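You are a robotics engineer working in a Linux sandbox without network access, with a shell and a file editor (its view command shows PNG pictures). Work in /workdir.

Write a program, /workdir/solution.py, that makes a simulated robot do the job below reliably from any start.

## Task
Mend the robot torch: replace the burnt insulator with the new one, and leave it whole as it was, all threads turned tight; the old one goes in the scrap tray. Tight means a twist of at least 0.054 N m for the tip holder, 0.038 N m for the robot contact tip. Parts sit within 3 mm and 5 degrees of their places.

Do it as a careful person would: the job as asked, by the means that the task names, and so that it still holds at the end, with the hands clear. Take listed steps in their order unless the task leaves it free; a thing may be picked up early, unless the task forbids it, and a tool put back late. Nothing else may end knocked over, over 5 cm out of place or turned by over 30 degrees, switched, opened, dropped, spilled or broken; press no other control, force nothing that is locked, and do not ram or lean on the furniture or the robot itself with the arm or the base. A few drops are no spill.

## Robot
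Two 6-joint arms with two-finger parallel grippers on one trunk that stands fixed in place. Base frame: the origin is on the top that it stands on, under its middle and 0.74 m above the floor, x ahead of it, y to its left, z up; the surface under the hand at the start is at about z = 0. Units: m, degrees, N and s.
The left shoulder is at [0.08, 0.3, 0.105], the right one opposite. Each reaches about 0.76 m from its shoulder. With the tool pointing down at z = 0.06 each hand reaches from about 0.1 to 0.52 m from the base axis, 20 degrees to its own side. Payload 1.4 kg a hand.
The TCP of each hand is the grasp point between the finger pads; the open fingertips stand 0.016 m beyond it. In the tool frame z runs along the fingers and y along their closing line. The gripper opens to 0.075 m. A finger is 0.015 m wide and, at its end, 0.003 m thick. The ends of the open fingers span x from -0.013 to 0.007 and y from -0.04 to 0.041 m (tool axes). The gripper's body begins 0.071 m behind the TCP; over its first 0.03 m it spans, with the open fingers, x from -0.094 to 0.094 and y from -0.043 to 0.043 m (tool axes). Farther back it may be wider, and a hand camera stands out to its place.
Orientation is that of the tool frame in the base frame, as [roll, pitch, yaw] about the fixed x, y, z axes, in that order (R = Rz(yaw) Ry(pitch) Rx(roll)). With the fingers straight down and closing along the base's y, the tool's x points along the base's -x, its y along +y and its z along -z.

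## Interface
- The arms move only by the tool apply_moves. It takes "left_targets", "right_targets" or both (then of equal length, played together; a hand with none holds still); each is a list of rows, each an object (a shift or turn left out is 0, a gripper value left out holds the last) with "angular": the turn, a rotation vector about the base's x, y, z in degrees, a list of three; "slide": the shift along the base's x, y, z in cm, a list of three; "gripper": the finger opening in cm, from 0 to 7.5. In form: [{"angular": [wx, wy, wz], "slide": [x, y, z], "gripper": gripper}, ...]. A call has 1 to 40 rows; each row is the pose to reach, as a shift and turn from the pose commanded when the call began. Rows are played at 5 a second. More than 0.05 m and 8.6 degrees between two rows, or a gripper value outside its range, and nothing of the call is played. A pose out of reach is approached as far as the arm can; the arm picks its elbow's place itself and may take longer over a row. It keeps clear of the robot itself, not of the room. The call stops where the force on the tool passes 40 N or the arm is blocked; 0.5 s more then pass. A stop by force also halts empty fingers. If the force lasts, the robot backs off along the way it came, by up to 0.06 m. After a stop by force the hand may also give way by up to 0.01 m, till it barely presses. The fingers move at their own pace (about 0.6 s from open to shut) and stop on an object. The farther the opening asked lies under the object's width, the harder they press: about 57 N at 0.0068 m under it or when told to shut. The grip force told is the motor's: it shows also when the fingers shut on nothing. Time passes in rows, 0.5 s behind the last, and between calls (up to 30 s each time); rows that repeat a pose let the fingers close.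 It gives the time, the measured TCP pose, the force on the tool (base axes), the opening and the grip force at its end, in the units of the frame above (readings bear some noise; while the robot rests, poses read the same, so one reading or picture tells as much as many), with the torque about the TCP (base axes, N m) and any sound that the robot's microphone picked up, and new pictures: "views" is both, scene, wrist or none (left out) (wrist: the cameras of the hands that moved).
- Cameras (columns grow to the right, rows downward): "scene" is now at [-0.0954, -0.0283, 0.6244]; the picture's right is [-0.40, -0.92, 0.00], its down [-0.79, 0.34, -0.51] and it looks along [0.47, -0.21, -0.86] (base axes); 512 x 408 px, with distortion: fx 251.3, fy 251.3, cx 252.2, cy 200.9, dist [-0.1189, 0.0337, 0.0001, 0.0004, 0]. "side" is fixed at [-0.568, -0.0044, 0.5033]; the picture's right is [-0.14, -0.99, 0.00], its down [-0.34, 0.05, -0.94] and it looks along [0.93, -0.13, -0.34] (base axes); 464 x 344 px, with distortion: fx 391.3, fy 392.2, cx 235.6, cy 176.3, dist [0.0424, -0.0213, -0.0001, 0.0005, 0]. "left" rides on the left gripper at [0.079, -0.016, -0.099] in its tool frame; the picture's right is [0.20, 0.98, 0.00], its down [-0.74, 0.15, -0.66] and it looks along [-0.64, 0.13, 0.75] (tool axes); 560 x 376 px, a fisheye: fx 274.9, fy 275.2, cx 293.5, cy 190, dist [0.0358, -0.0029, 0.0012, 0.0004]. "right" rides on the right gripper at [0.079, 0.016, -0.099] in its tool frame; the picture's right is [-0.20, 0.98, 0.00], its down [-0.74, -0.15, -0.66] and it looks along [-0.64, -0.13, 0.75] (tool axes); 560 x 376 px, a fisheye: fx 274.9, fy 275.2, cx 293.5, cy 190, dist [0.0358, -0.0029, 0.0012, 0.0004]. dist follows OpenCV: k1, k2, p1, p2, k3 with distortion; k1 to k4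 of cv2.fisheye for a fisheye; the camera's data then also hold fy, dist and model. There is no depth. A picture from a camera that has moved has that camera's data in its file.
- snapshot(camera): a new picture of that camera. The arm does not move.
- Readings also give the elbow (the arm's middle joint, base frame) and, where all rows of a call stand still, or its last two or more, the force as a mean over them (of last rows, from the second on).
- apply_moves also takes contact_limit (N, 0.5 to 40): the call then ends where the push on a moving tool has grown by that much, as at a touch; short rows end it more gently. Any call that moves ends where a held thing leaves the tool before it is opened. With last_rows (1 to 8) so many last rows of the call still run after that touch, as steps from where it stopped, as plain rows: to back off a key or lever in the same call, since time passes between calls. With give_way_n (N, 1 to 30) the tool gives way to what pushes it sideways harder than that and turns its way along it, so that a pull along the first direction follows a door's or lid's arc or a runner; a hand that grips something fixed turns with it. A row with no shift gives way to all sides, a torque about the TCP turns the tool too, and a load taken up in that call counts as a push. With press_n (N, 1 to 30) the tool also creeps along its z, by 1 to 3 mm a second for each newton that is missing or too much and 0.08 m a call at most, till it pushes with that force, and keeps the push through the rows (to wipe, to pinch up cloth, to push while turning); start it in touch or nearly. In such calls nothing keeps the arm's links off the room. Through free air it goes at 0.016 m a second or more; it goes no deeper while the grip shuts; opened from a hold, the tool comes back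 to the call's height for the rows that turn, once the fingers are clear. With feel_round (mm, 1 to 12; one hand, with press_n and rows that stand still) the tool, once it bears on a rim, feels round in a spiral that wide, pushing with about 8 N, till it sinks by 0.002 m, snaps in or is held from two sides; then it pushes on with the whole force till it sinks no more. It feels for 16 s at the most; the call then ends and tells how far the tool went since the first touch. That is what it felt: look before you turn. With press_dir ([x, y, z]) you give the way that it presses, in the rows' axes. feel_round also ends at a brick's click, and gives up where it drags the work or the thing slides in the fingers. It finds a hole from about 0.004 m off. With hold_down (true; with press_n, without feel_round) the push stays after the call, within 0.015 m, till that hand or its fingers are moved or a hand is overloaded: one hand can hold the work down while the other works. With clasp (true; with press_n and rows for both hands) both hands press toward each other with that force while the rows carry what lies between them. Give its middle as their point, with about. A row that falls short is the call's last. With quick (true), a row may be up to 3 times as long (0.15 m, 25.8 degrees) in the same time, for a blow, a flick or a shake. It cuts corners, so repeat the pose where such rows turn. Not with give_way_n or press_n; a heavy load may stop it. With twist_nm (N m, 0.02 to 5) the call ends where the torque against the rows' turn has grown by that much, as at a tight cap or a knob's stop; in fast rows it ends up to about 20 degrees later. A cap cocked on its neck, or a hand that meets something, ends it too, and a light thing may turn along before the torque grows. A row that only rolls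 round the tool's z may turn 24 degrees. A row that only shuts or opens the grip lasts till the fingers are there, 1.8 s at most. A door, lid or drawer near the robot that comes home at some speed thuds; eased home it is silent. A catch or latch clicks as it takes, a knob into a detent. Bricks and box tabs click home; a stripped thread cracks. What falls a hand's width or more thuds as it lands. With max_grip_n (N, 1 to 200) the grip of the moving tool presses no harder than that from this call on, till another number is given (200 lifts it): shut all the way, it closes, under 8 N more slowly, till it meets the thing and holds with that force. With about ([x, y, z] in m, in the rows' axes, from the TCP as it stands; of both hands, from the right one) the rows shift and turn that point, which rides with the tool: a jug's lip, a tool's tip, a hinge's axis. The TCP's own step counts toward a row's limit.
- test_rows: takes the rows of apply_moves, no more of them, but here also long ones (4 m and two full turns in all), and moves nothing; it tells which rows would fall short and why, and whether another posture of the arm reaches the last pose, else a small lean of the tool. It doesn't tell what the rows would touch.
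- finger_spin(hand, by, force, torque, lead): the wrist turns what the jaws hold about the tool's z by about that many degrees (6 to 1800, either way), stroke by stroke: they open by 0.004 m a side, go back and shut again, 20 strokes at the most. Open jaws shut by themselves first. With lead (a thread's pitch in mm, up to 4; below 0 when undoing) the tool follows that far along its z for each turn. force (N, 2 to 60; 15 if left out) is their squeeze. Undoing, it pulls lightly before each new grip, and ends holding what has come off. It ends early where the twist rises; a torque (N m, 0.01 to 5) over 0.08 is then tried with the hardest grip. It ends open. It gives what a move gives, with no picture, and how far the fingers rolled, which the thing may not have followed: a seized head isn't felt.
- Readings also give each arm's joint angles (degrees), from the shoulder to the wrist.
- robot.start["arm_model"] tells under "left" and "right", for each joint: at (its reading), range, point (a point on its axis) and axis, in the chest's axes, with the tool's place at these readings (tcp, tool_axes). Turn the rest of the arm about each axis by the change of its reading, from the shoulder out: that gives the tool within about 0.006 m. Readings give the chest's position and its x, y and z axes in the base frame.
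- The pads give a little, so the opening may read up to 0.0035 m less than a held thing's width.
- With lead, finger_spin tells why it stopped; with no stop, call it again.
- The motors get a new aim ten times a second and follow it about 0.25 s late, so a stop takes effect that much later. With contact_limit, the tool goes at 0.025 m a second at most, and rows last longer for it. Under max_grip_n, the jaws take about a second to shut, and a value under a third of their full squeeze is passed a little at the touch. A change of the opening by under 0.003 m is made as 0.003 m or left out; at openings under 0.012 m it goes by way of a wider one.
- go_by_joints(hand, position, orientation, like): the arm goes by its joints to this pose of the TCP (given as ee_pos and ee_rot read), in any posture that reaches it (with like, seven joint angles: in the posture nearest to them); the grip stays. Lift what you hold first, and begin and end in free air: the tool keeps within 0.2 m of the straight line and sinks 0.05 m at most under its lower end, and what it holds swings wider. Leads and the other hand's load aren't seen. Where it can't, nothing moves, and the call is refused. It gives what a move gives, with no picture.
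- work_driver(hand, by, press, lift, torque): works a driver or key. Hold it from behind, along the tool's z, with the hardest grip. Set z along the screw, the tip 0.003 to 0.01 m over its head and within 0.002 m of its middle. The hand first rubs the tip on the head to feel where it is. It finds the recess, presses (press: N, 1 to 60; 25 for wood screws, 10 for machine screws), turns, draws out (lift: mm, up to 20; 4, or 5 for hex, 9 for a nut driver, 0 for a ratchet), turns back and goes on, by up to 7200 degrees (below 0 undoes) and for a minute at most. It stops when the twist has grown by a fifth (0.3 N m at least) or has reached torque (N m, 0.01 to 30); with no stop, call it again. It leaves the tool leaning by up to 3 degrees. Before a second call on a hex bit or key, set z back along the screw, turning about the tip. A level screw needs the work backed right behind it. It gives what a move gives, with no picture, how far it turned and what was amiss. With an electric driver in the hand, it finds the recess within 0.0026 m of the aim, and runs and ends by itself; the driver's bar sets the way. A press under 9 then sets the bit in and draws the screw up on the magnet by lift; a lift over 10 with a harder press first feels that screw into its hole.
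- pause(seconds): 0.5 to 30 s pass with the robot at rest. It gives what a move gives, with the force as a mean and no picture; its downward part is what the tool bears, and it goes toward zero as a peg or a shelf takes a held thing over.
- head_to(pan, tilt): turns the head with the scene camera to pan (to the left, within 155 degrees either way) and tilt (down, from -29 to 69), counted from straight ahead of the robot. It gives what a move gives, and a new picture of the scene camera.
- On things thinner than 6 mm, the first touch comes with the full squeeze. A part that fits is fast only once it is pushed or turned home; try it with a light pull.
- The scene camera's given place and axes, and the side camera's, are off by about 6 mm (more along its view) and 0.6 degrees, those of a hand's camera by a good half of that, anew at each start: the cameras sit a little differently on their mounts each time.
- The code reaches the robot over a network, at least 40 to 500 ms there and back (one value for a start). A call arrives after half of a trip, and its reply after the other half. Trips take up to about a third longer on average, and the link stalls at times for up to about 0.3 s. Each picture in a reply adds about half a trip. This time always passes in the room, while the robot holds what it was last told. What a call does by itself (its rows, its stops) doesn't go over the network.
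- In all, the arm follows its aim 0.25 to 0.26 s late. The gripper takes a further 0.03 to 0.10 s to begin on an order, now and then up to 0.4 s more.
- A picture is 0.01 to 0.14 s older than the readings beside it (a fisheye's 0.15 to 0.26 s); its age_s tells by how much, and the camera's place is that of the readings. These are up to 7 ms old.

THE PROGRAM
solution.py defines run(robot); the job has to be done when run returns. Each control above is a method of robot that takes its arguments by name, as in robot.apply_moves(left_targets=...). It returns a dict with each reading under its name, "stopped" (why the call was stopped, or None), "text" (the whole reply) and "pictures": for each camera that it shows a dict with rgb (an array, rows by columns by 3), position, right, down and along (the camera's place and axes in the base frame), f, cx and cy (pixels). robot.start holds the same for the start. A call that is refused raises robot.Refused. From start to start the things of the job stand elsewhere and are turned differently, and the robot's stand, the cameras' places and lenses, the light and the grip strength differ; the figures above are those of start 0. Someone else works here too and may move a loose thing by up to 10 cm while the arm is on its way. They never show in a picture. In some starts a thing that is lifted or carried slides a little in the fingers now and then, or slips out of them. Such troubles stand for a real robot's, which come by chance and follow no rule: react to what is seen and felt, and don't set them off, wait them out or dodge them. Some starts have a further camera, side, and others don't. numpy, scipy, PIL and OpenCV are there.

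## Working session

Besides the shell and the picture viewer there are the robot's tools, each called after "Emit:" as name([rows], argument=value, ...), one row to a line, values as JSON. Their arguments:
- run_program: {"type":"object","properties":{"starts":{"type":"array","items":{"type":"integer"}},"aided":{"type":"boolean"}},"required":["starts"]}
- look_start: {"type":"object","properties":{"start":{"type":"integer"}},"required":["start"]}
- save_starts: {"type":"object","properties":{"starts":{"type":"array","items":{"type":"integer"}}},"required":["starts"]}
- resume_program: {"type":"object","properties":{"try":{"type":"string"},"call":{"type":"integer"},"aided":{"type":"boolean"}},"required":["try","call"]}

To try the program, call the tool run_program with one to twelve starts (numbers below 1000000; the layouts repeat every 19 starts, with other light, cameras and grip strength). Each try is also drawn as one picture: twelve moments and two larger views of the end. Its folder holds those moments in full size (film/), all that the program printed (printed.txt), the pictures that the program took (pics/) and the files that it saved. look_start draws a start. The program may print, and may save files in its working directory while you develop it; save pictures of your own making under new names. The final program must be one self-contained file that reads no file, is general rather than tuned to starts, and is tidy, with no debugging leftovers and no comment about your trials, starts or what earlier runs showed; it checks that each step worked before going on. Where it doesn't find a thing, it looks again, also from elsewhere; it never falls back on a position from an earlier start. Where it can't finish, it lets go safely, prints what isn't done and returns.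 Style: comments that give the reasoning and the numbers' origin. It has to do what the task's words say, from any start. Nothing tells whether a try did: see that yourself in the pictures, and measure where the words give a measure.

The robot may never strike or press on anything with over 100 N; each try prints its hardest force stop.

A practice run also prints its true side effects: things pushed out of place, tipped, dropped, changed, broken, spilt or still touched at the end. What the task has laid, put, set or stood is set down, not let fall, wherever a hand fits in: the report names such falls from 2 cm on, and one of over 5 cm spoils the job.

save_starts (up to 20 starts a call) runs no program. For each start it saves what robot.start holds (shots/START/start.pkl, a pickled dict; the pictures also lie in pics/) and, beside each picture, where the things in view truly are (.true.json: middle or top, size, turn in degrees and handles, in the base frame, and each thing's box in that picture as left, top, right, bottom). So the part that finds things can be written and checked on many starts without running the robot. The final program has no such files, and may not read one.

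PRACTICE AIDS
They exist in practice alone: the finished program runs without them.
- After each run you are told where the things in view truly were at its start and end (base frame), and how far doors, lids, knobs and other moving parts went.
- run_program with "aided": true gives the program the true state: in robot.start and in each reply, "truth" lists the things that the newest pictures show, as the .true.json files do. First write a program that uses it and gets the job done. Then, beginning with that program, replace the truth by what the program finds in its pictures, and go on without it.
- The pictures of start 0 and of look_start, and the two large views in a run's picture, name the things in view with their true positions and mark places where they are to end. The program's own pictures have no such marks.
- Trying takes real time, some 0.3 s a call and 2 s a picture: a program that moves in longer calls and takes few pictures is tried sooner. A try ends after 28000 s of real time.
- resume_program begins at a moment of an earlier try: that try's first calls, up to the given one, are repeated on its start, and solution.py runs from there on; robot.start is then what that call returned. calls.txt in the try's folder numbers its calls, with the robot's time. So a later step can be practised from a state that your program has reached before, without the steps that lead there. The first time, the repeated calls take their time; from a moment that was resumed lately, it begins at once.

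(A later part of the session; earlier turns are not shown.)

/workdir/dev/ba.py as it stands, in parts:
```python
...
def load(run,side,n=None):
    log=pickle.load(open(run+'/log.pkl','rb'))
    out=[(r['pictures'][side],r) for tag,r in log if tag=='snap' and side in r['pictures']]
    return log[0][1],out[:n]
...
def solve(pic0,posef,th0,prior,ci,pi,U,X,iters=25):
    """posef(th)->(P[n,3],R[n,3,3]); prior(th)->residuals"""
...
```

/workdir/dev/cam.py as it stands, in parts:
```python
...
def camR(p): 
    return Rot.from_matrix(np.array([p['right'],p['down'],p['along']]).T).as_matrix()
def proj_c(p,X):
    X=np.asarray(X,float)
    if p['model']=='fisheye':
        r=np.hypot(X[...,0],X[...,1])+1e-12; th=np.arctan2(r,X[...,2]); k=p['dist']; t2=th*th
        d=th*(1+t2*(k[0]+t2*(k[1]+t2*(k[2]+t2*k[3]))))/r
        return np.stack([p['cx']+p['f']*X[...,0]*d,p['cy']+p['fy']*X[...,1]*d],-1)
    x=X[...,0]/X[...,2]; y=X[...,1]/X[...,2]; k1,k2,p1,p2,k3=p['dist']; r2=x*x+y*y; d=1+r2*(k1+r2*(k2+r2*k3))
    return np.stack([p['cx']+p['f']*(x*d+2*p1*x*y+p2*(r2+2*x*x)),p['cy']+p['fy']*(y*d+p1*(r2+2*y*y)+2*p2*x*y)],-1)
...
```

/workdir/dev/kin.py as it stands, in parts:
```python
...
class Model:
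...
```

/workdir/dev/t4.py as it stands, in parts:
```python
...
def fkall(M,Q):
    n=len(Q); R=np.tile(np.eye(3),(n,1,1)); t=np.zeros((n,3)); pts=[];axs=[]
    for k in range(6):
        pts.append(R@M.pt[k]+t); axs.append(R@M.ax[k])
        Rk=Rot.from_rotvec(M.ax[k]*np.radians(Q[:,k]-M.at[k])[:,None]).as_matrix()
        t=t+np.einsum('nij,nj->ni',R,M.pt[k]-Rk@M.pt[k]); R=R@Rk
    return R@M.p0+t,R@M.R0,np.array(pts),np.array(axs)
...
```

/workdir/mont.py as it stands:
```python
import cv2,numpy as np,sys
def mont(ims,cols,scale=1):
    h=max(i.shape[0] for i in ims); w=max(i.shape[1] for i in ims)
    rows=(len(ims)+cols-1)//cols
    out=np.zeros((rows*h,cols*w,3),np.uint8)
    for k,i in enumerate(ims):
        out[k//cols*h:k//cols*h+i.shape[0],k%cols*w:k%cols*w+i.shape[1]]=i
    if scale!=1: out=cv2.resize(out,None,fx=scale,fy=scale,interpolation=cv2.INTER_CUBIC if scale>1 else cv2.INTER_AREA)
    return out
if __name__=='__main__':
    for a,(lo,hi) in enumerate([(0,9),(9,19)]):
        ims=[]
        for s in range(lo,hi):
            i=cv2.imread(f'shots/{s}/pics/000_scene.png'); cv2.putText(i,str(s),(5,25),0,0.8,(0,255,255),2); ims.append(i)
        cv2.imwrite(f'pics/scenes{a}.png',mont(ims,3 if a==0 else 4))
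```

View /workdir/pics/a.png

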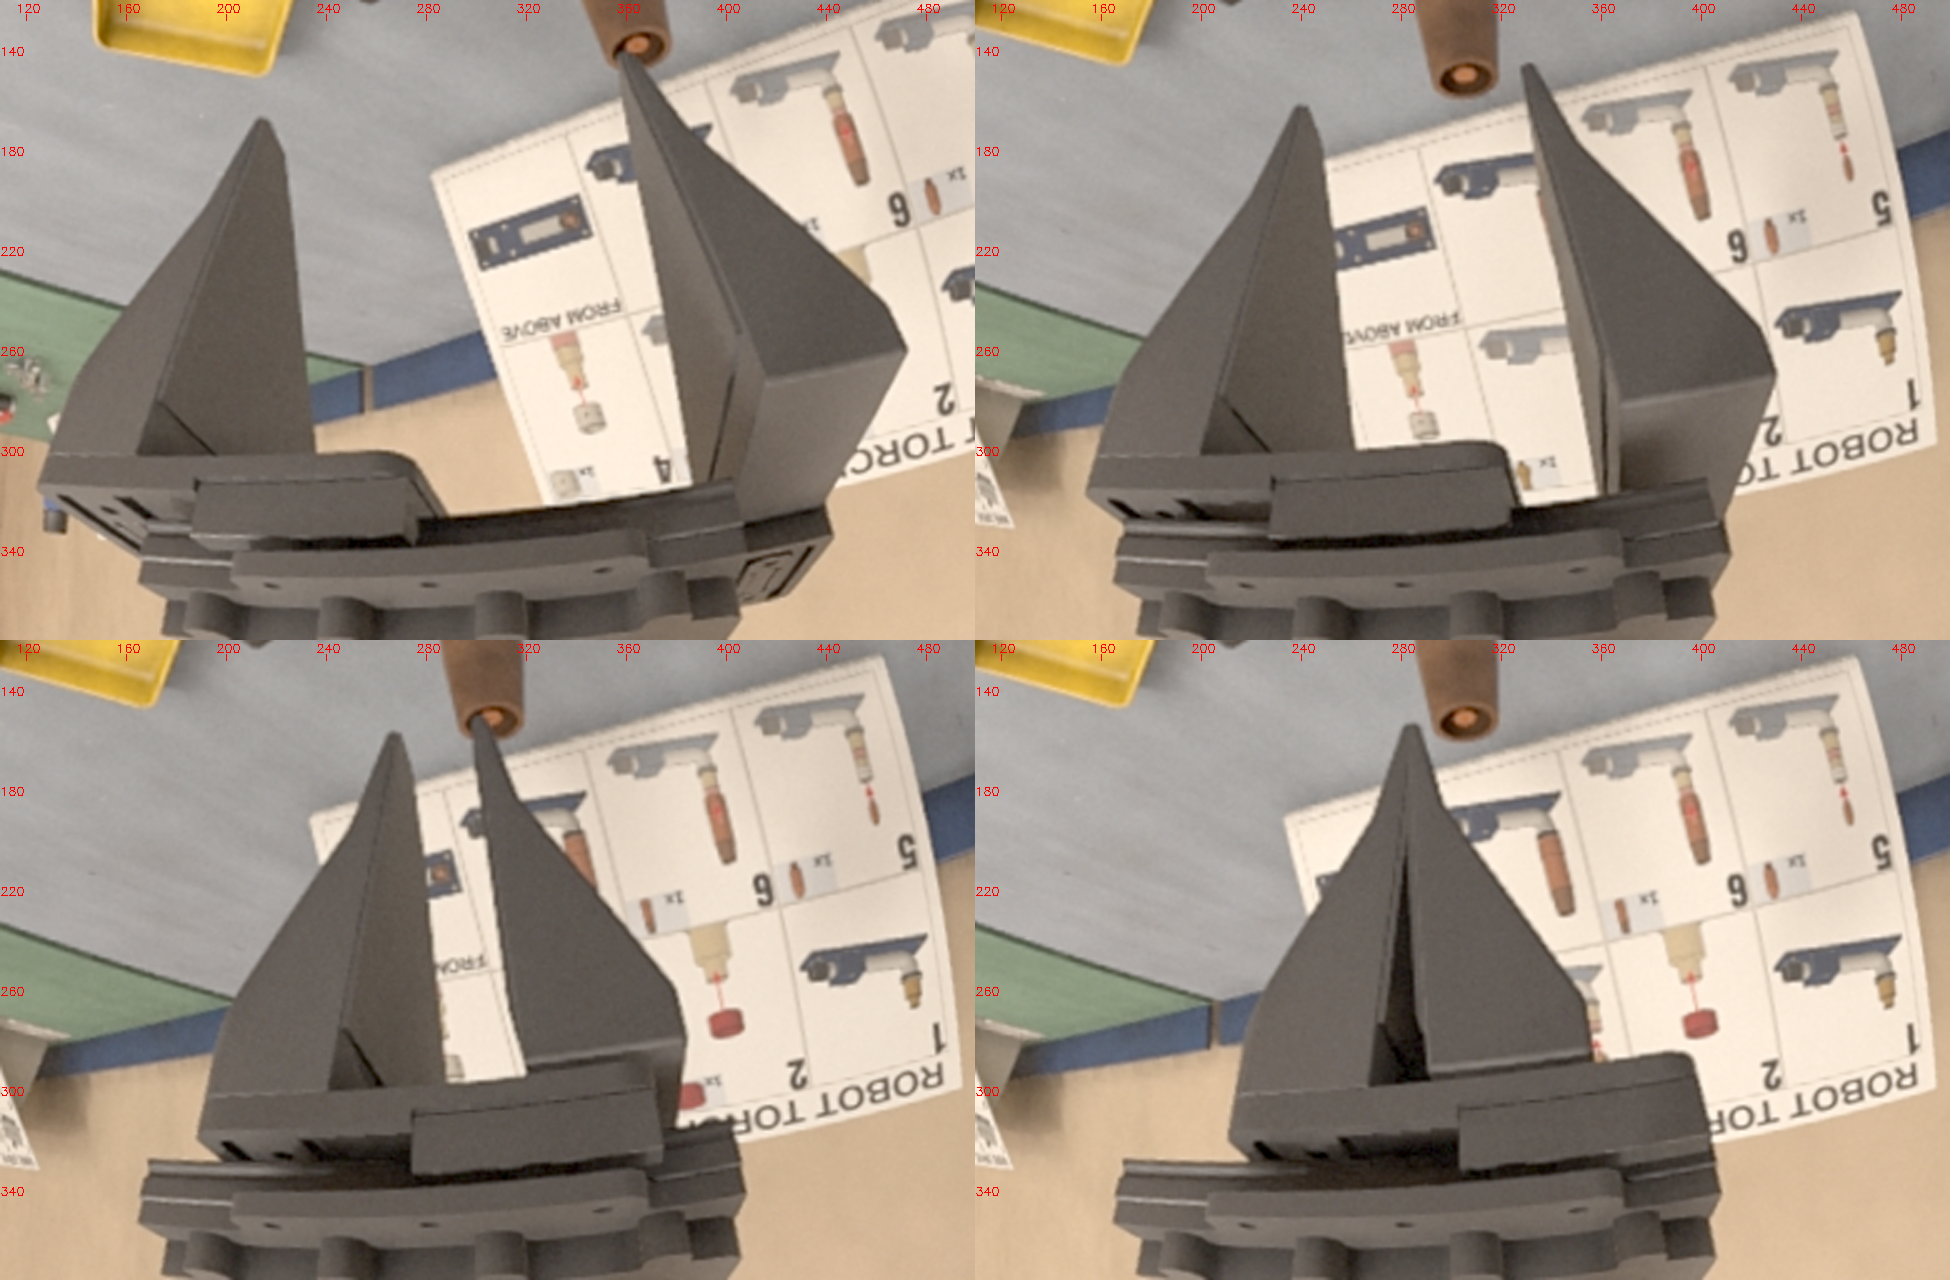

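Emit:
save_starts(starts=[19,20,21,22,23,24,25,26,27,28,29,30,31,32,33,34,35,36,37,38])

```text
shots/19: start.pkl, pics/000_scene.true.json, pics/000_right.true.json, pics/000_left.true.json, pics/000_side.true.json
shots/20: start.pkl, pics/000_scene.true.json, pics/000_right.true.json, pics/000_left.true.json, pics/000_side.true.json
shots/21: start.pkl, pics/000_scene.true.json, pics/000_right.true.json, pics/000_left.true.json, pics/000_side.true.json
shots/22: start.pkl, pics/000_scene.true.json, pics/000_right.true.json, pics/000_left.true.json, pics/000_side.true.json
shots/23: start.pkl, pics/000_scene.true.json, pics/000_right.true.json, pics/000_left.true.json, pics/000_side.true.json
shots/24: start.pkl, pics/000_scene.true.json, pics/000_right.true.json, pics/000_left.true.json, pics/000_side.true.json
shots/25: start.pkl, pics/000_scene.true.json, pics/000_right.true.json, pics/000_left.true.json, pics/000_side.true.json
shots/26: start.pkl, pics/000_scene.true.json, pics/000_right.true.json, pics/000_left.true.json, pics/000_side.true.json
shots/27: start.pkl, pics/000_scene.true.json, pics/000_right.true.json, pics/000_left.true.json, pics/000_side.true.json
shots/28: start.pkl, pics/000_scene.true.json, pics/000_right.true.json, pics/000_left.true.json, pics/000_side.true.json
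shots/29: start.pkl, pics/000_scene.true.json, pics/000_right.true.json, pics/000_left.true.json, pics/000_side.true.json
shots/30: start.pkl, pics/000_scene.true.json, pics/000_right.true.json, pics/000_left.true.json, pics/000_side.true.json
shots/31: start.pkl, pics/000_scene.true.json, pics/000_right.true.json, pics/000_left.true.json, pics/000_side.true.json
shots/32: start.pkl, pics/000_scene.true.json, pics/000_right.true.json, pics/000_left.true.json, pics/000_side.true.json
shots/33: start.pkl, pics/000_scene.true.json, pics/000_right.true.json, pics/000_left.true.json, pics/000_side.true.json
shots/34: start.pkl, pics/000_scene.true.json, pics/000_right.true.json, pics/000_left.true.json, pics/000_side.true.json
shots/35: start.pkl, pics/000_scene.true.json, pics/000_right.true.json, pics/000_left.true.json, pics/000_side.true.json
shots/36: start.pkl, pics/000_scene.true.json, pics/000_right.true.json, pics/000_left.true.json, pics/000_side.true.json
shots/37: start.pkl, pics/000_scene.true.json, pics/000_right.true.json, pics/000_left.true.json, pics/000_side.true.json
shots/38: start.pkl, pics/000_scene.true.json, pics/000_right.true.json, pics/000_left.true.json, pics/000_side.true.json
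```

```bash
cd /workdir; cat > dev/t6.py <<'E'
from ba import *
from mont import mont
from scipy.ndimage import map_coordinates, gaussian_filter1d
def nominal(r,side):
    p=r['pictures'][side]; R=Rot.from_euler('xyz',r[side+'_ee_rot'],degrees=True).as_matrix()
    return R.T@(p['position']-r[side+'_ee_pos']),R.T@camR(p)
items=[]; groups=[]
for s in range(39):
    st=pickle.load(open(f'shots/{s}/start.pkl','rb'))
    for side in ('left','right'):
        items.append((len(groups),st['pictures'][side],st[side+'_grip_width'])); groups.append((s,side,*nominal(st,side)))
for side in ('left','right'):
    mp=np.array([g[2] for g in groups if g[1]==side]); mR=Rot.from_matrix([g[3] for g in groups if g[1]==side])
    print(side,mp.mean(0)*1000,mp.std(0)*1000,mR.mean().as_rotvec(degrees=True),np.degrees((mR*mR.mean().inv()).magnitude().max()))
print({(g[1]['f'],g[1]['cx'],g[1]['cy'],g[1]['rgb'].shape) for g in items[:12]})
for s,side in [(0,'right'),(3,'left'),(10,'right')]:
    st,D=load(f'runs/007_start{s}',side)
    for k in [50,55,60,65,70,71]: items.append((2*s+(side=='right'),D[k][0],D[k][1][side+'_grip_width']))
pickle.dump((items,groups),open('/tmp/fing.pkl','wb'))
cv2.imwrite('pics/a.png',mont([it[1]['rgb'][...,::-1] for it in items[:40:2]+items[41:60:2]],6,0.55))
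E
python3 dev/t6.py
```

```text
left [ 79.01 -16.27 -99.36] [0.25 0.27 0.18] [-34.34 -27.98  74.71] 0.17431431124288013
right [ 78.95  16.47 -99.57] [0.53 0.39 0.39] [-29.5  -36.24  96.84] 0.13783359202216847
{(274.9, 293.5, 190.0, (376, 560, 3))}
```

View /workdir/pics/a.png

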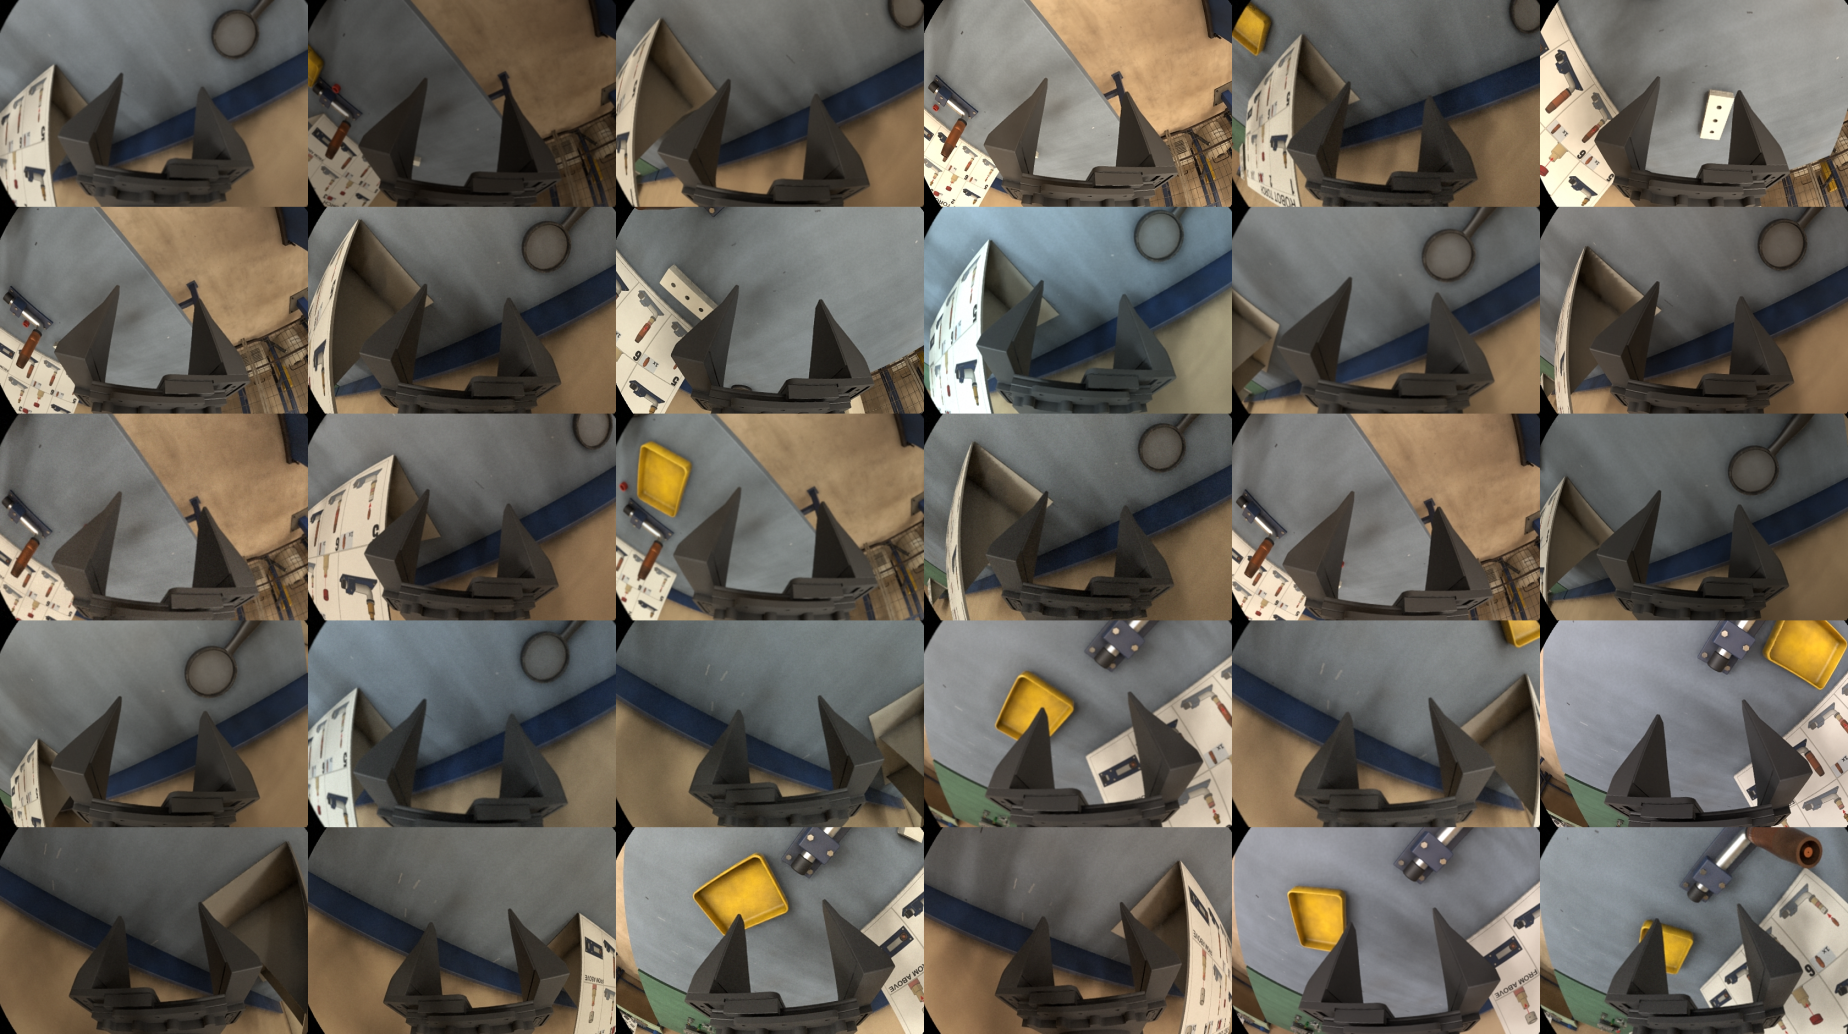

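```bash
cd /workdir; cat > dev/t7.py <<'E'
from ba import *
from mont import mont
from scipy.ndimage import map_coordinates, gaussian_filter1d
items,groups=pickle.load(open('/tmp/fing.pkl','rb'))
NOM={s:(np.mean([g[2] for g in groups if g[1]==s],0),Rot.from_matrix([g[3] for g in groups if g[1]==s]).mean().as_matrix()) for s in ('left','right')}
print(np.round(NOM['left'][1].T,4).tolist(),np.round(NOM['right'][1].T,4).tolist())
def prj(pic,side,m,X):
    p,R=NOM[side]; return proj_c(pic,(X-p-m[:3]/1000)@(Rot.from_rotvec(m[3:],degrees=True).as_matrix()@R))
def place(V,s,w): return V/1000*[1,s,1]+[0,s*w/2,0]
m0=np.array([3,4.2,-5,-.26,-.3,0]); pic=items[1][1]
obs=[((212.5,167),(361.5,141)),((192,203),(384,177)),((143,264),(465,243)),((216.5,167),(358,141.5)),((223,180),(359,155)),((235,298),(383,300))]
V=np.array([least_squares(lambda v:np.r_[prj(pic,'right',m0,place(v,-1,.0751))-a,prj(pic,'right',m0,place(v,1,.0751))-b],np.zeros(3)).x for a,b in obs]); print(V)
SEG=[(0,1,8),(1,2,14),(3,4,3),(4,5,20),(0,3,1)]
def samples(V,w):
    out=[];T=[]
    for s in (-1,1):
        P=place(V,s,w)
        for k,(a,b,n) in enumerate(SEG):
            f=((np.arange(n)+1)/(n+1))[:,None]; out.append(P[a]*(1-f)+P[b]*f); T.append(np.tile((P[b]-P[a])*s*(1 if k<2 else -1),(n,1)))
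    return np.vstack(out),np.vstack(T)
def geo(it,m,V):
    g,pic,w=it; X,T=samples(V,w); u=prj(pic,groups[g][1],m,X); t=prj(pic,groups[g][1],m,X+T*1e-3)-u; t/=np.linalg.norm(t,axis=1)[:,None]
    return u,np.c_[t[:,1],-t[:,0]]
G=[np.log(cv2.GaussianBlur(it[1]['rgb'].astype(np.float32).mean(2),(0,0),0.7)+8) for it in items]
def search(g,u,n,L):
    s=np.arange(-L-2,L+2.01,0.25); P=u[:,None]+s[None,:,None]*n[:,None]
    pr=gaussian_filter1d(map_coordinates(np.exp(g),[P[...,1],P[...,0]],order=1),2,axis=1,order=1)[:,8:-8]*4
    k=pr.argmax(1); return s[8:-8][k],pr.max(1)
M=np.zeros((len(groups),6))
# coarse
rng=np.random.default_rng(0)
for i in range(78):
    gx=cv2.Sobel(G[i],cv2.CV_32F,1,0)/8; gy=cv2.Sobel(G[i],cv2.CV_32F,0,1)/8
    best=(-9,None)
    u,n=geo(items[i],np.zeros(6),V); J=np.stack([geo(items[i],e,V)[0]-u for e in np.eye(6)[:3]])
    C=np.stack(np.meshgrid(*[np.arange(-8,8.1,.7)]*3),-1).reshape(-1,3)
    P=np.round(u+np.einsum('ck,knd->cnd',C,J)).astype(int)
    sc=np.clip(gx[P[...,1],P[...,0]]*n[:,0]+gy[P[...,1],P[...,0]]*n[:,1],-.02,.1).mean(1)
    M[i,:3]=C[sc.argmax()]
V0=V.copy()
for L in [4,3,2,2,1.5,1.5]:
    tg=[]
    for i,it in enumerate(items):
        u,n=geo(it,M[it[0]],V); d,st=search(G[i],u,n,L); tg.append((u+d[:,None]*n,n,(st>3)&(abs(d)<L)))
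    def ri(i,m,V):
        u,n=geo(items[i],m,V); return ((u-tg[i][0])*n).sum(1)
    N=18+M.size; H=np.zeros((N,N)); b=np.zeros(N); E=[]
    for i,it in enumerate(items):
        g=it[0]; r=ri(i,M[g],V); w=tg[i][2]/np.sqrt(1+(r/max(.4,L/3))**2)/0.5; E.append(r[tg[i][2]])
        J=np.stack([ri(i,M[g],V+1e-3*e.reshape(6,3))-r for e in np.eye(18)]+[ri(i,M[g]+1e-3*e,V)-r for e in np.eye(6)],1)/1e-3*w[:,None]
        ix=np.r_[np.arange(18),18+6*g+np.arange(6)]; H[np.ix_(ix,ix)]+=J.T@J; b[ix]+=J.T@(r*w)
    sig=np.r_[[4]*18,[2.5,2.5,2.5,.3,.3,.3]*len(M)]; x=np.r_[(V-V0).ravel(),M.ravel()]
    d=-np.linalg.solve(H+np.diag(1/sig**2),b+x/sig**2); V=V+d[:18].reshape(6,3); M=M+d[18:].reshape(-1,6)
    E=np.concatenate(E); print(L,np.median(abs(E)),len(E))
print(V); print('left',M[::2].mean(0),M[::2].std(0)); print('right',M[1::2].mean(0),M[1::2].std(0)); print(M[[1,6,21]])
ims=[]
for i in [1,2,6,24,82,83]:
    im=cv2.resize(items[i][1]['rgb'][...,::-1],None,fx=2,fy=2,interpolation=cv2.INTER_CUBIC)
    u,n=geo(items[i],M[items[i][0]],V)
    for a,b in zip(u,n): cv2.line(im,tuple(np.round(a*2+.5).astype(int)),tuple(np.round(a*2+.5+b*5).astype(int)),(0,255,0))
    ims.append(im[230:680,200:1000])
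cv2.imwrite('pics/a.png',mont(ims,2))
E
time python3 dev/t7.py
```

```text
[[0.2026, 0.9793, 0.0002], [-0.7386, 0.1529, -0.6566], [-0.643, 0.1329, 0.7542]] [[-0.2032, 0.9791, 0.0], [-0.7385, -0.1532, -0.6566], [-0.6429, -0.1334, 0.7542]]
[[  3.68   3.66  16.57]
 [  3.69   7.63 -13.13]
 [-10.72  36.25 -41.89]
 [  2.5    2.03  18.03]
 [ -7.64   2.25  19.29]
 [-52.39   2.53 -39.78]]
4 1.0000000000000075 7107
3 0.2500000000000094 7208
2 0.24999999999999512 7315
2 0.2499999999999834 7369
1.5 0.0 7382
1.5 0.0 7380
[[  5.73   2.89  14.83]
 [  5.79   7.56 -11.74]
 [  5.99  22.27 -47.61]
 [  5.22   0.49  16.71]
 [ -6.54  -0.38  14.19]
 [-54.07   2.4  -38.47]]
left [-0.3   0.49  0.17 -0.15 -0.01 -0.03] [3.04 2.05 3.34 0.19 0.16 0.15]
right [ 0.07  0.68 -0.06 -0.1   0.01 -0.1 ] [3.45 2.25 3.95 0.16 0.19 0.14]
[[ 2.54  3.64 -2.99 -0.36 -0.26  0.15]
 [ 2.47 -2.17 -2.2  -0.38 -0.22  0.18]
 [ 3.84 -1.8   3.55 -0.3   0.44 -0.23]]
real	0m5.639s
user	0m5.713s
sys	0m0.124s
```

View /workdir/pics/a.png

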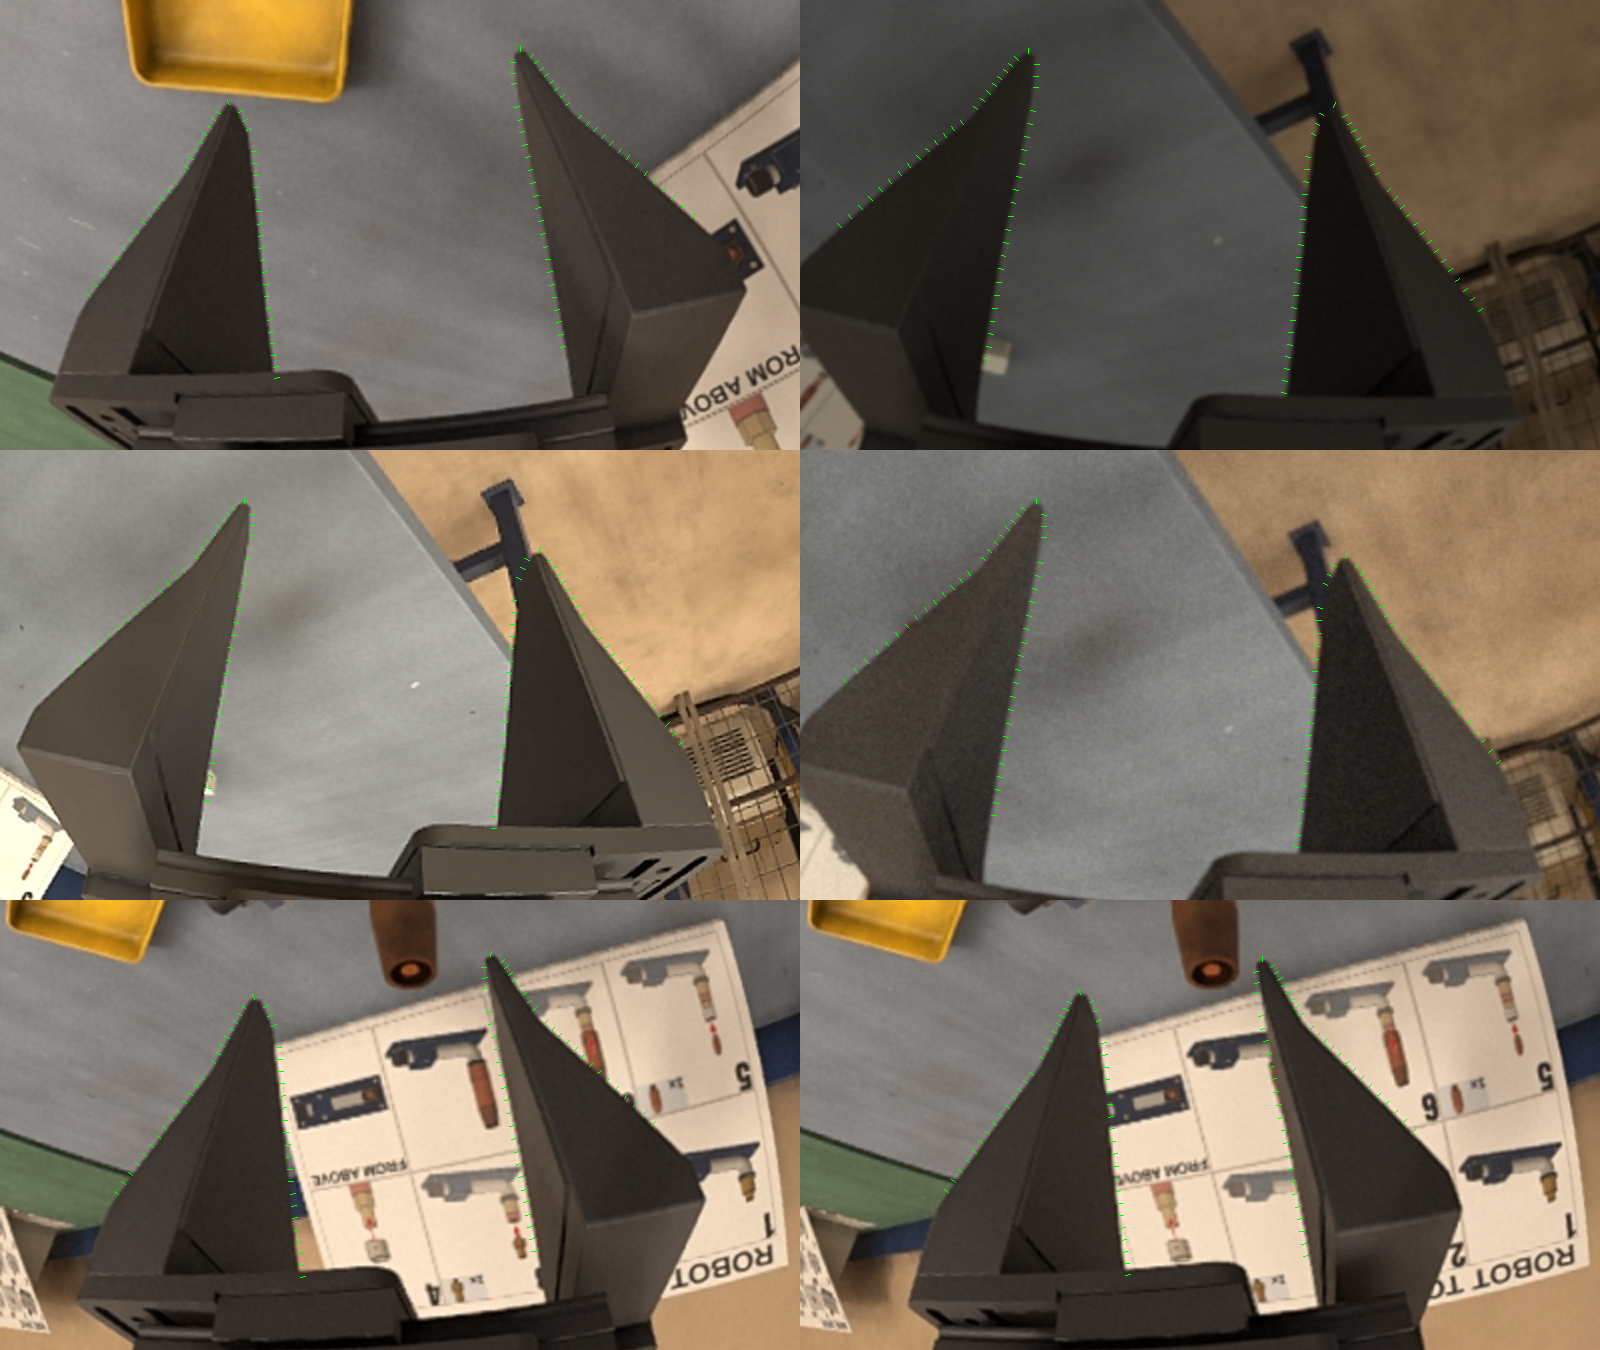

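```bash
cd /workdir
cat > dev/t8.py <<'E'
from ba import *
from kin import Model
from t4 import fkall
for run,side in [('runs/007_start0','right'),('runs/007_start3','left'),('runs/007_start10','right')]:
    st,D=load(run,side,70); M=Model(st,side)
    Q=np.array([np.array(d[1][side+'_joint angles'])[[0,1,3,4,5,6]] for d in D]); QC=np.array([d[1]['qc'] for d in D])
    F=np.array([d[1][side+'_contact_force'] for d in D]); T=np.array([d[1][side+'_torque'] for d in D])
    p,R,pts,axs=fkall(M,Q)
    tau=np.stack([(np.cross(axs[j],p-pts[j])*F).sum(1)+(axs[j]*T).sum(1) for j in range(6)],1)
    e=np.radians(Q-QC)
    k=(tau*e).sum(0)/(e*e).sum(0); print('kp',k,'res deg',np.degrees((tau-k*e).std(0)/k),'lag',np.median(np.abs(Q-QC)[48:],0),np.abs(Q-QC)[48:].std(0),'mean',(Q-QC)[48:].mean(0))
    log=pickle.load(open(run+'/log.pkl','rb'))
    a=[];b=[]
    for i,(tag,r) in enumerate(log):
        if tag=='snap' and 'qc' in r:
            a.append(np.array(log[i-2][1][side+'_joint angles'])[[0,1,3,4,5,6]]-r['qc'])
    print('lag right after go',np.median(np.abs(a)[48:],0))
E
python3 dev/t8.py
```

```text
kp [ 17.09 -14.34  52.84 -11.94  -3.99   3.05] res deg [ 0.49 -0.65  0.28 -1.27 -1.49  0.74] lag [0.18 0.37 0.57 0.39 0.36 0.32] [0.14 0.17 0.14 0.16 0.21 0.18] mean [ 0.01 -0.04  0.05 -0.03 -0.02 -0.01]
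lag right after go [0.27 0.45 0.64 0.42 0.41 0.43]
kp [32.18 -1.05 61.21 -7.83 -3.72  6.36] res deg [  0.32 -12.41   0.29  -2.51  -1.75   0.34] lag [0.28 0.47 0.53 0.42 0.45 0.43] [0.12 0.16 0.19 0.17 0.15 0.15] mean [-0.01 -0.07  0.14 -0.07 -0.04 -0.04]
lag right after go [0.4  0.51 0.55 0.42 0.49 0.48]
kp [29.58 -8.81 55.28 -5.33 -3.6   5.54] res deg [ 0.27 -1.32  0.27 -2.99 -1.65  0.46] lag [0.17 0.4  0.55 0.34 0.46 0.34] [0.1  0.15 0.16 0.16 0.16 0.13] mean [ 0.01 -0.08  0.12 -0.07  0.07 -0.01]
lag right after go [0.25 0.48 0.66 0.41 0.5  0.42]
```

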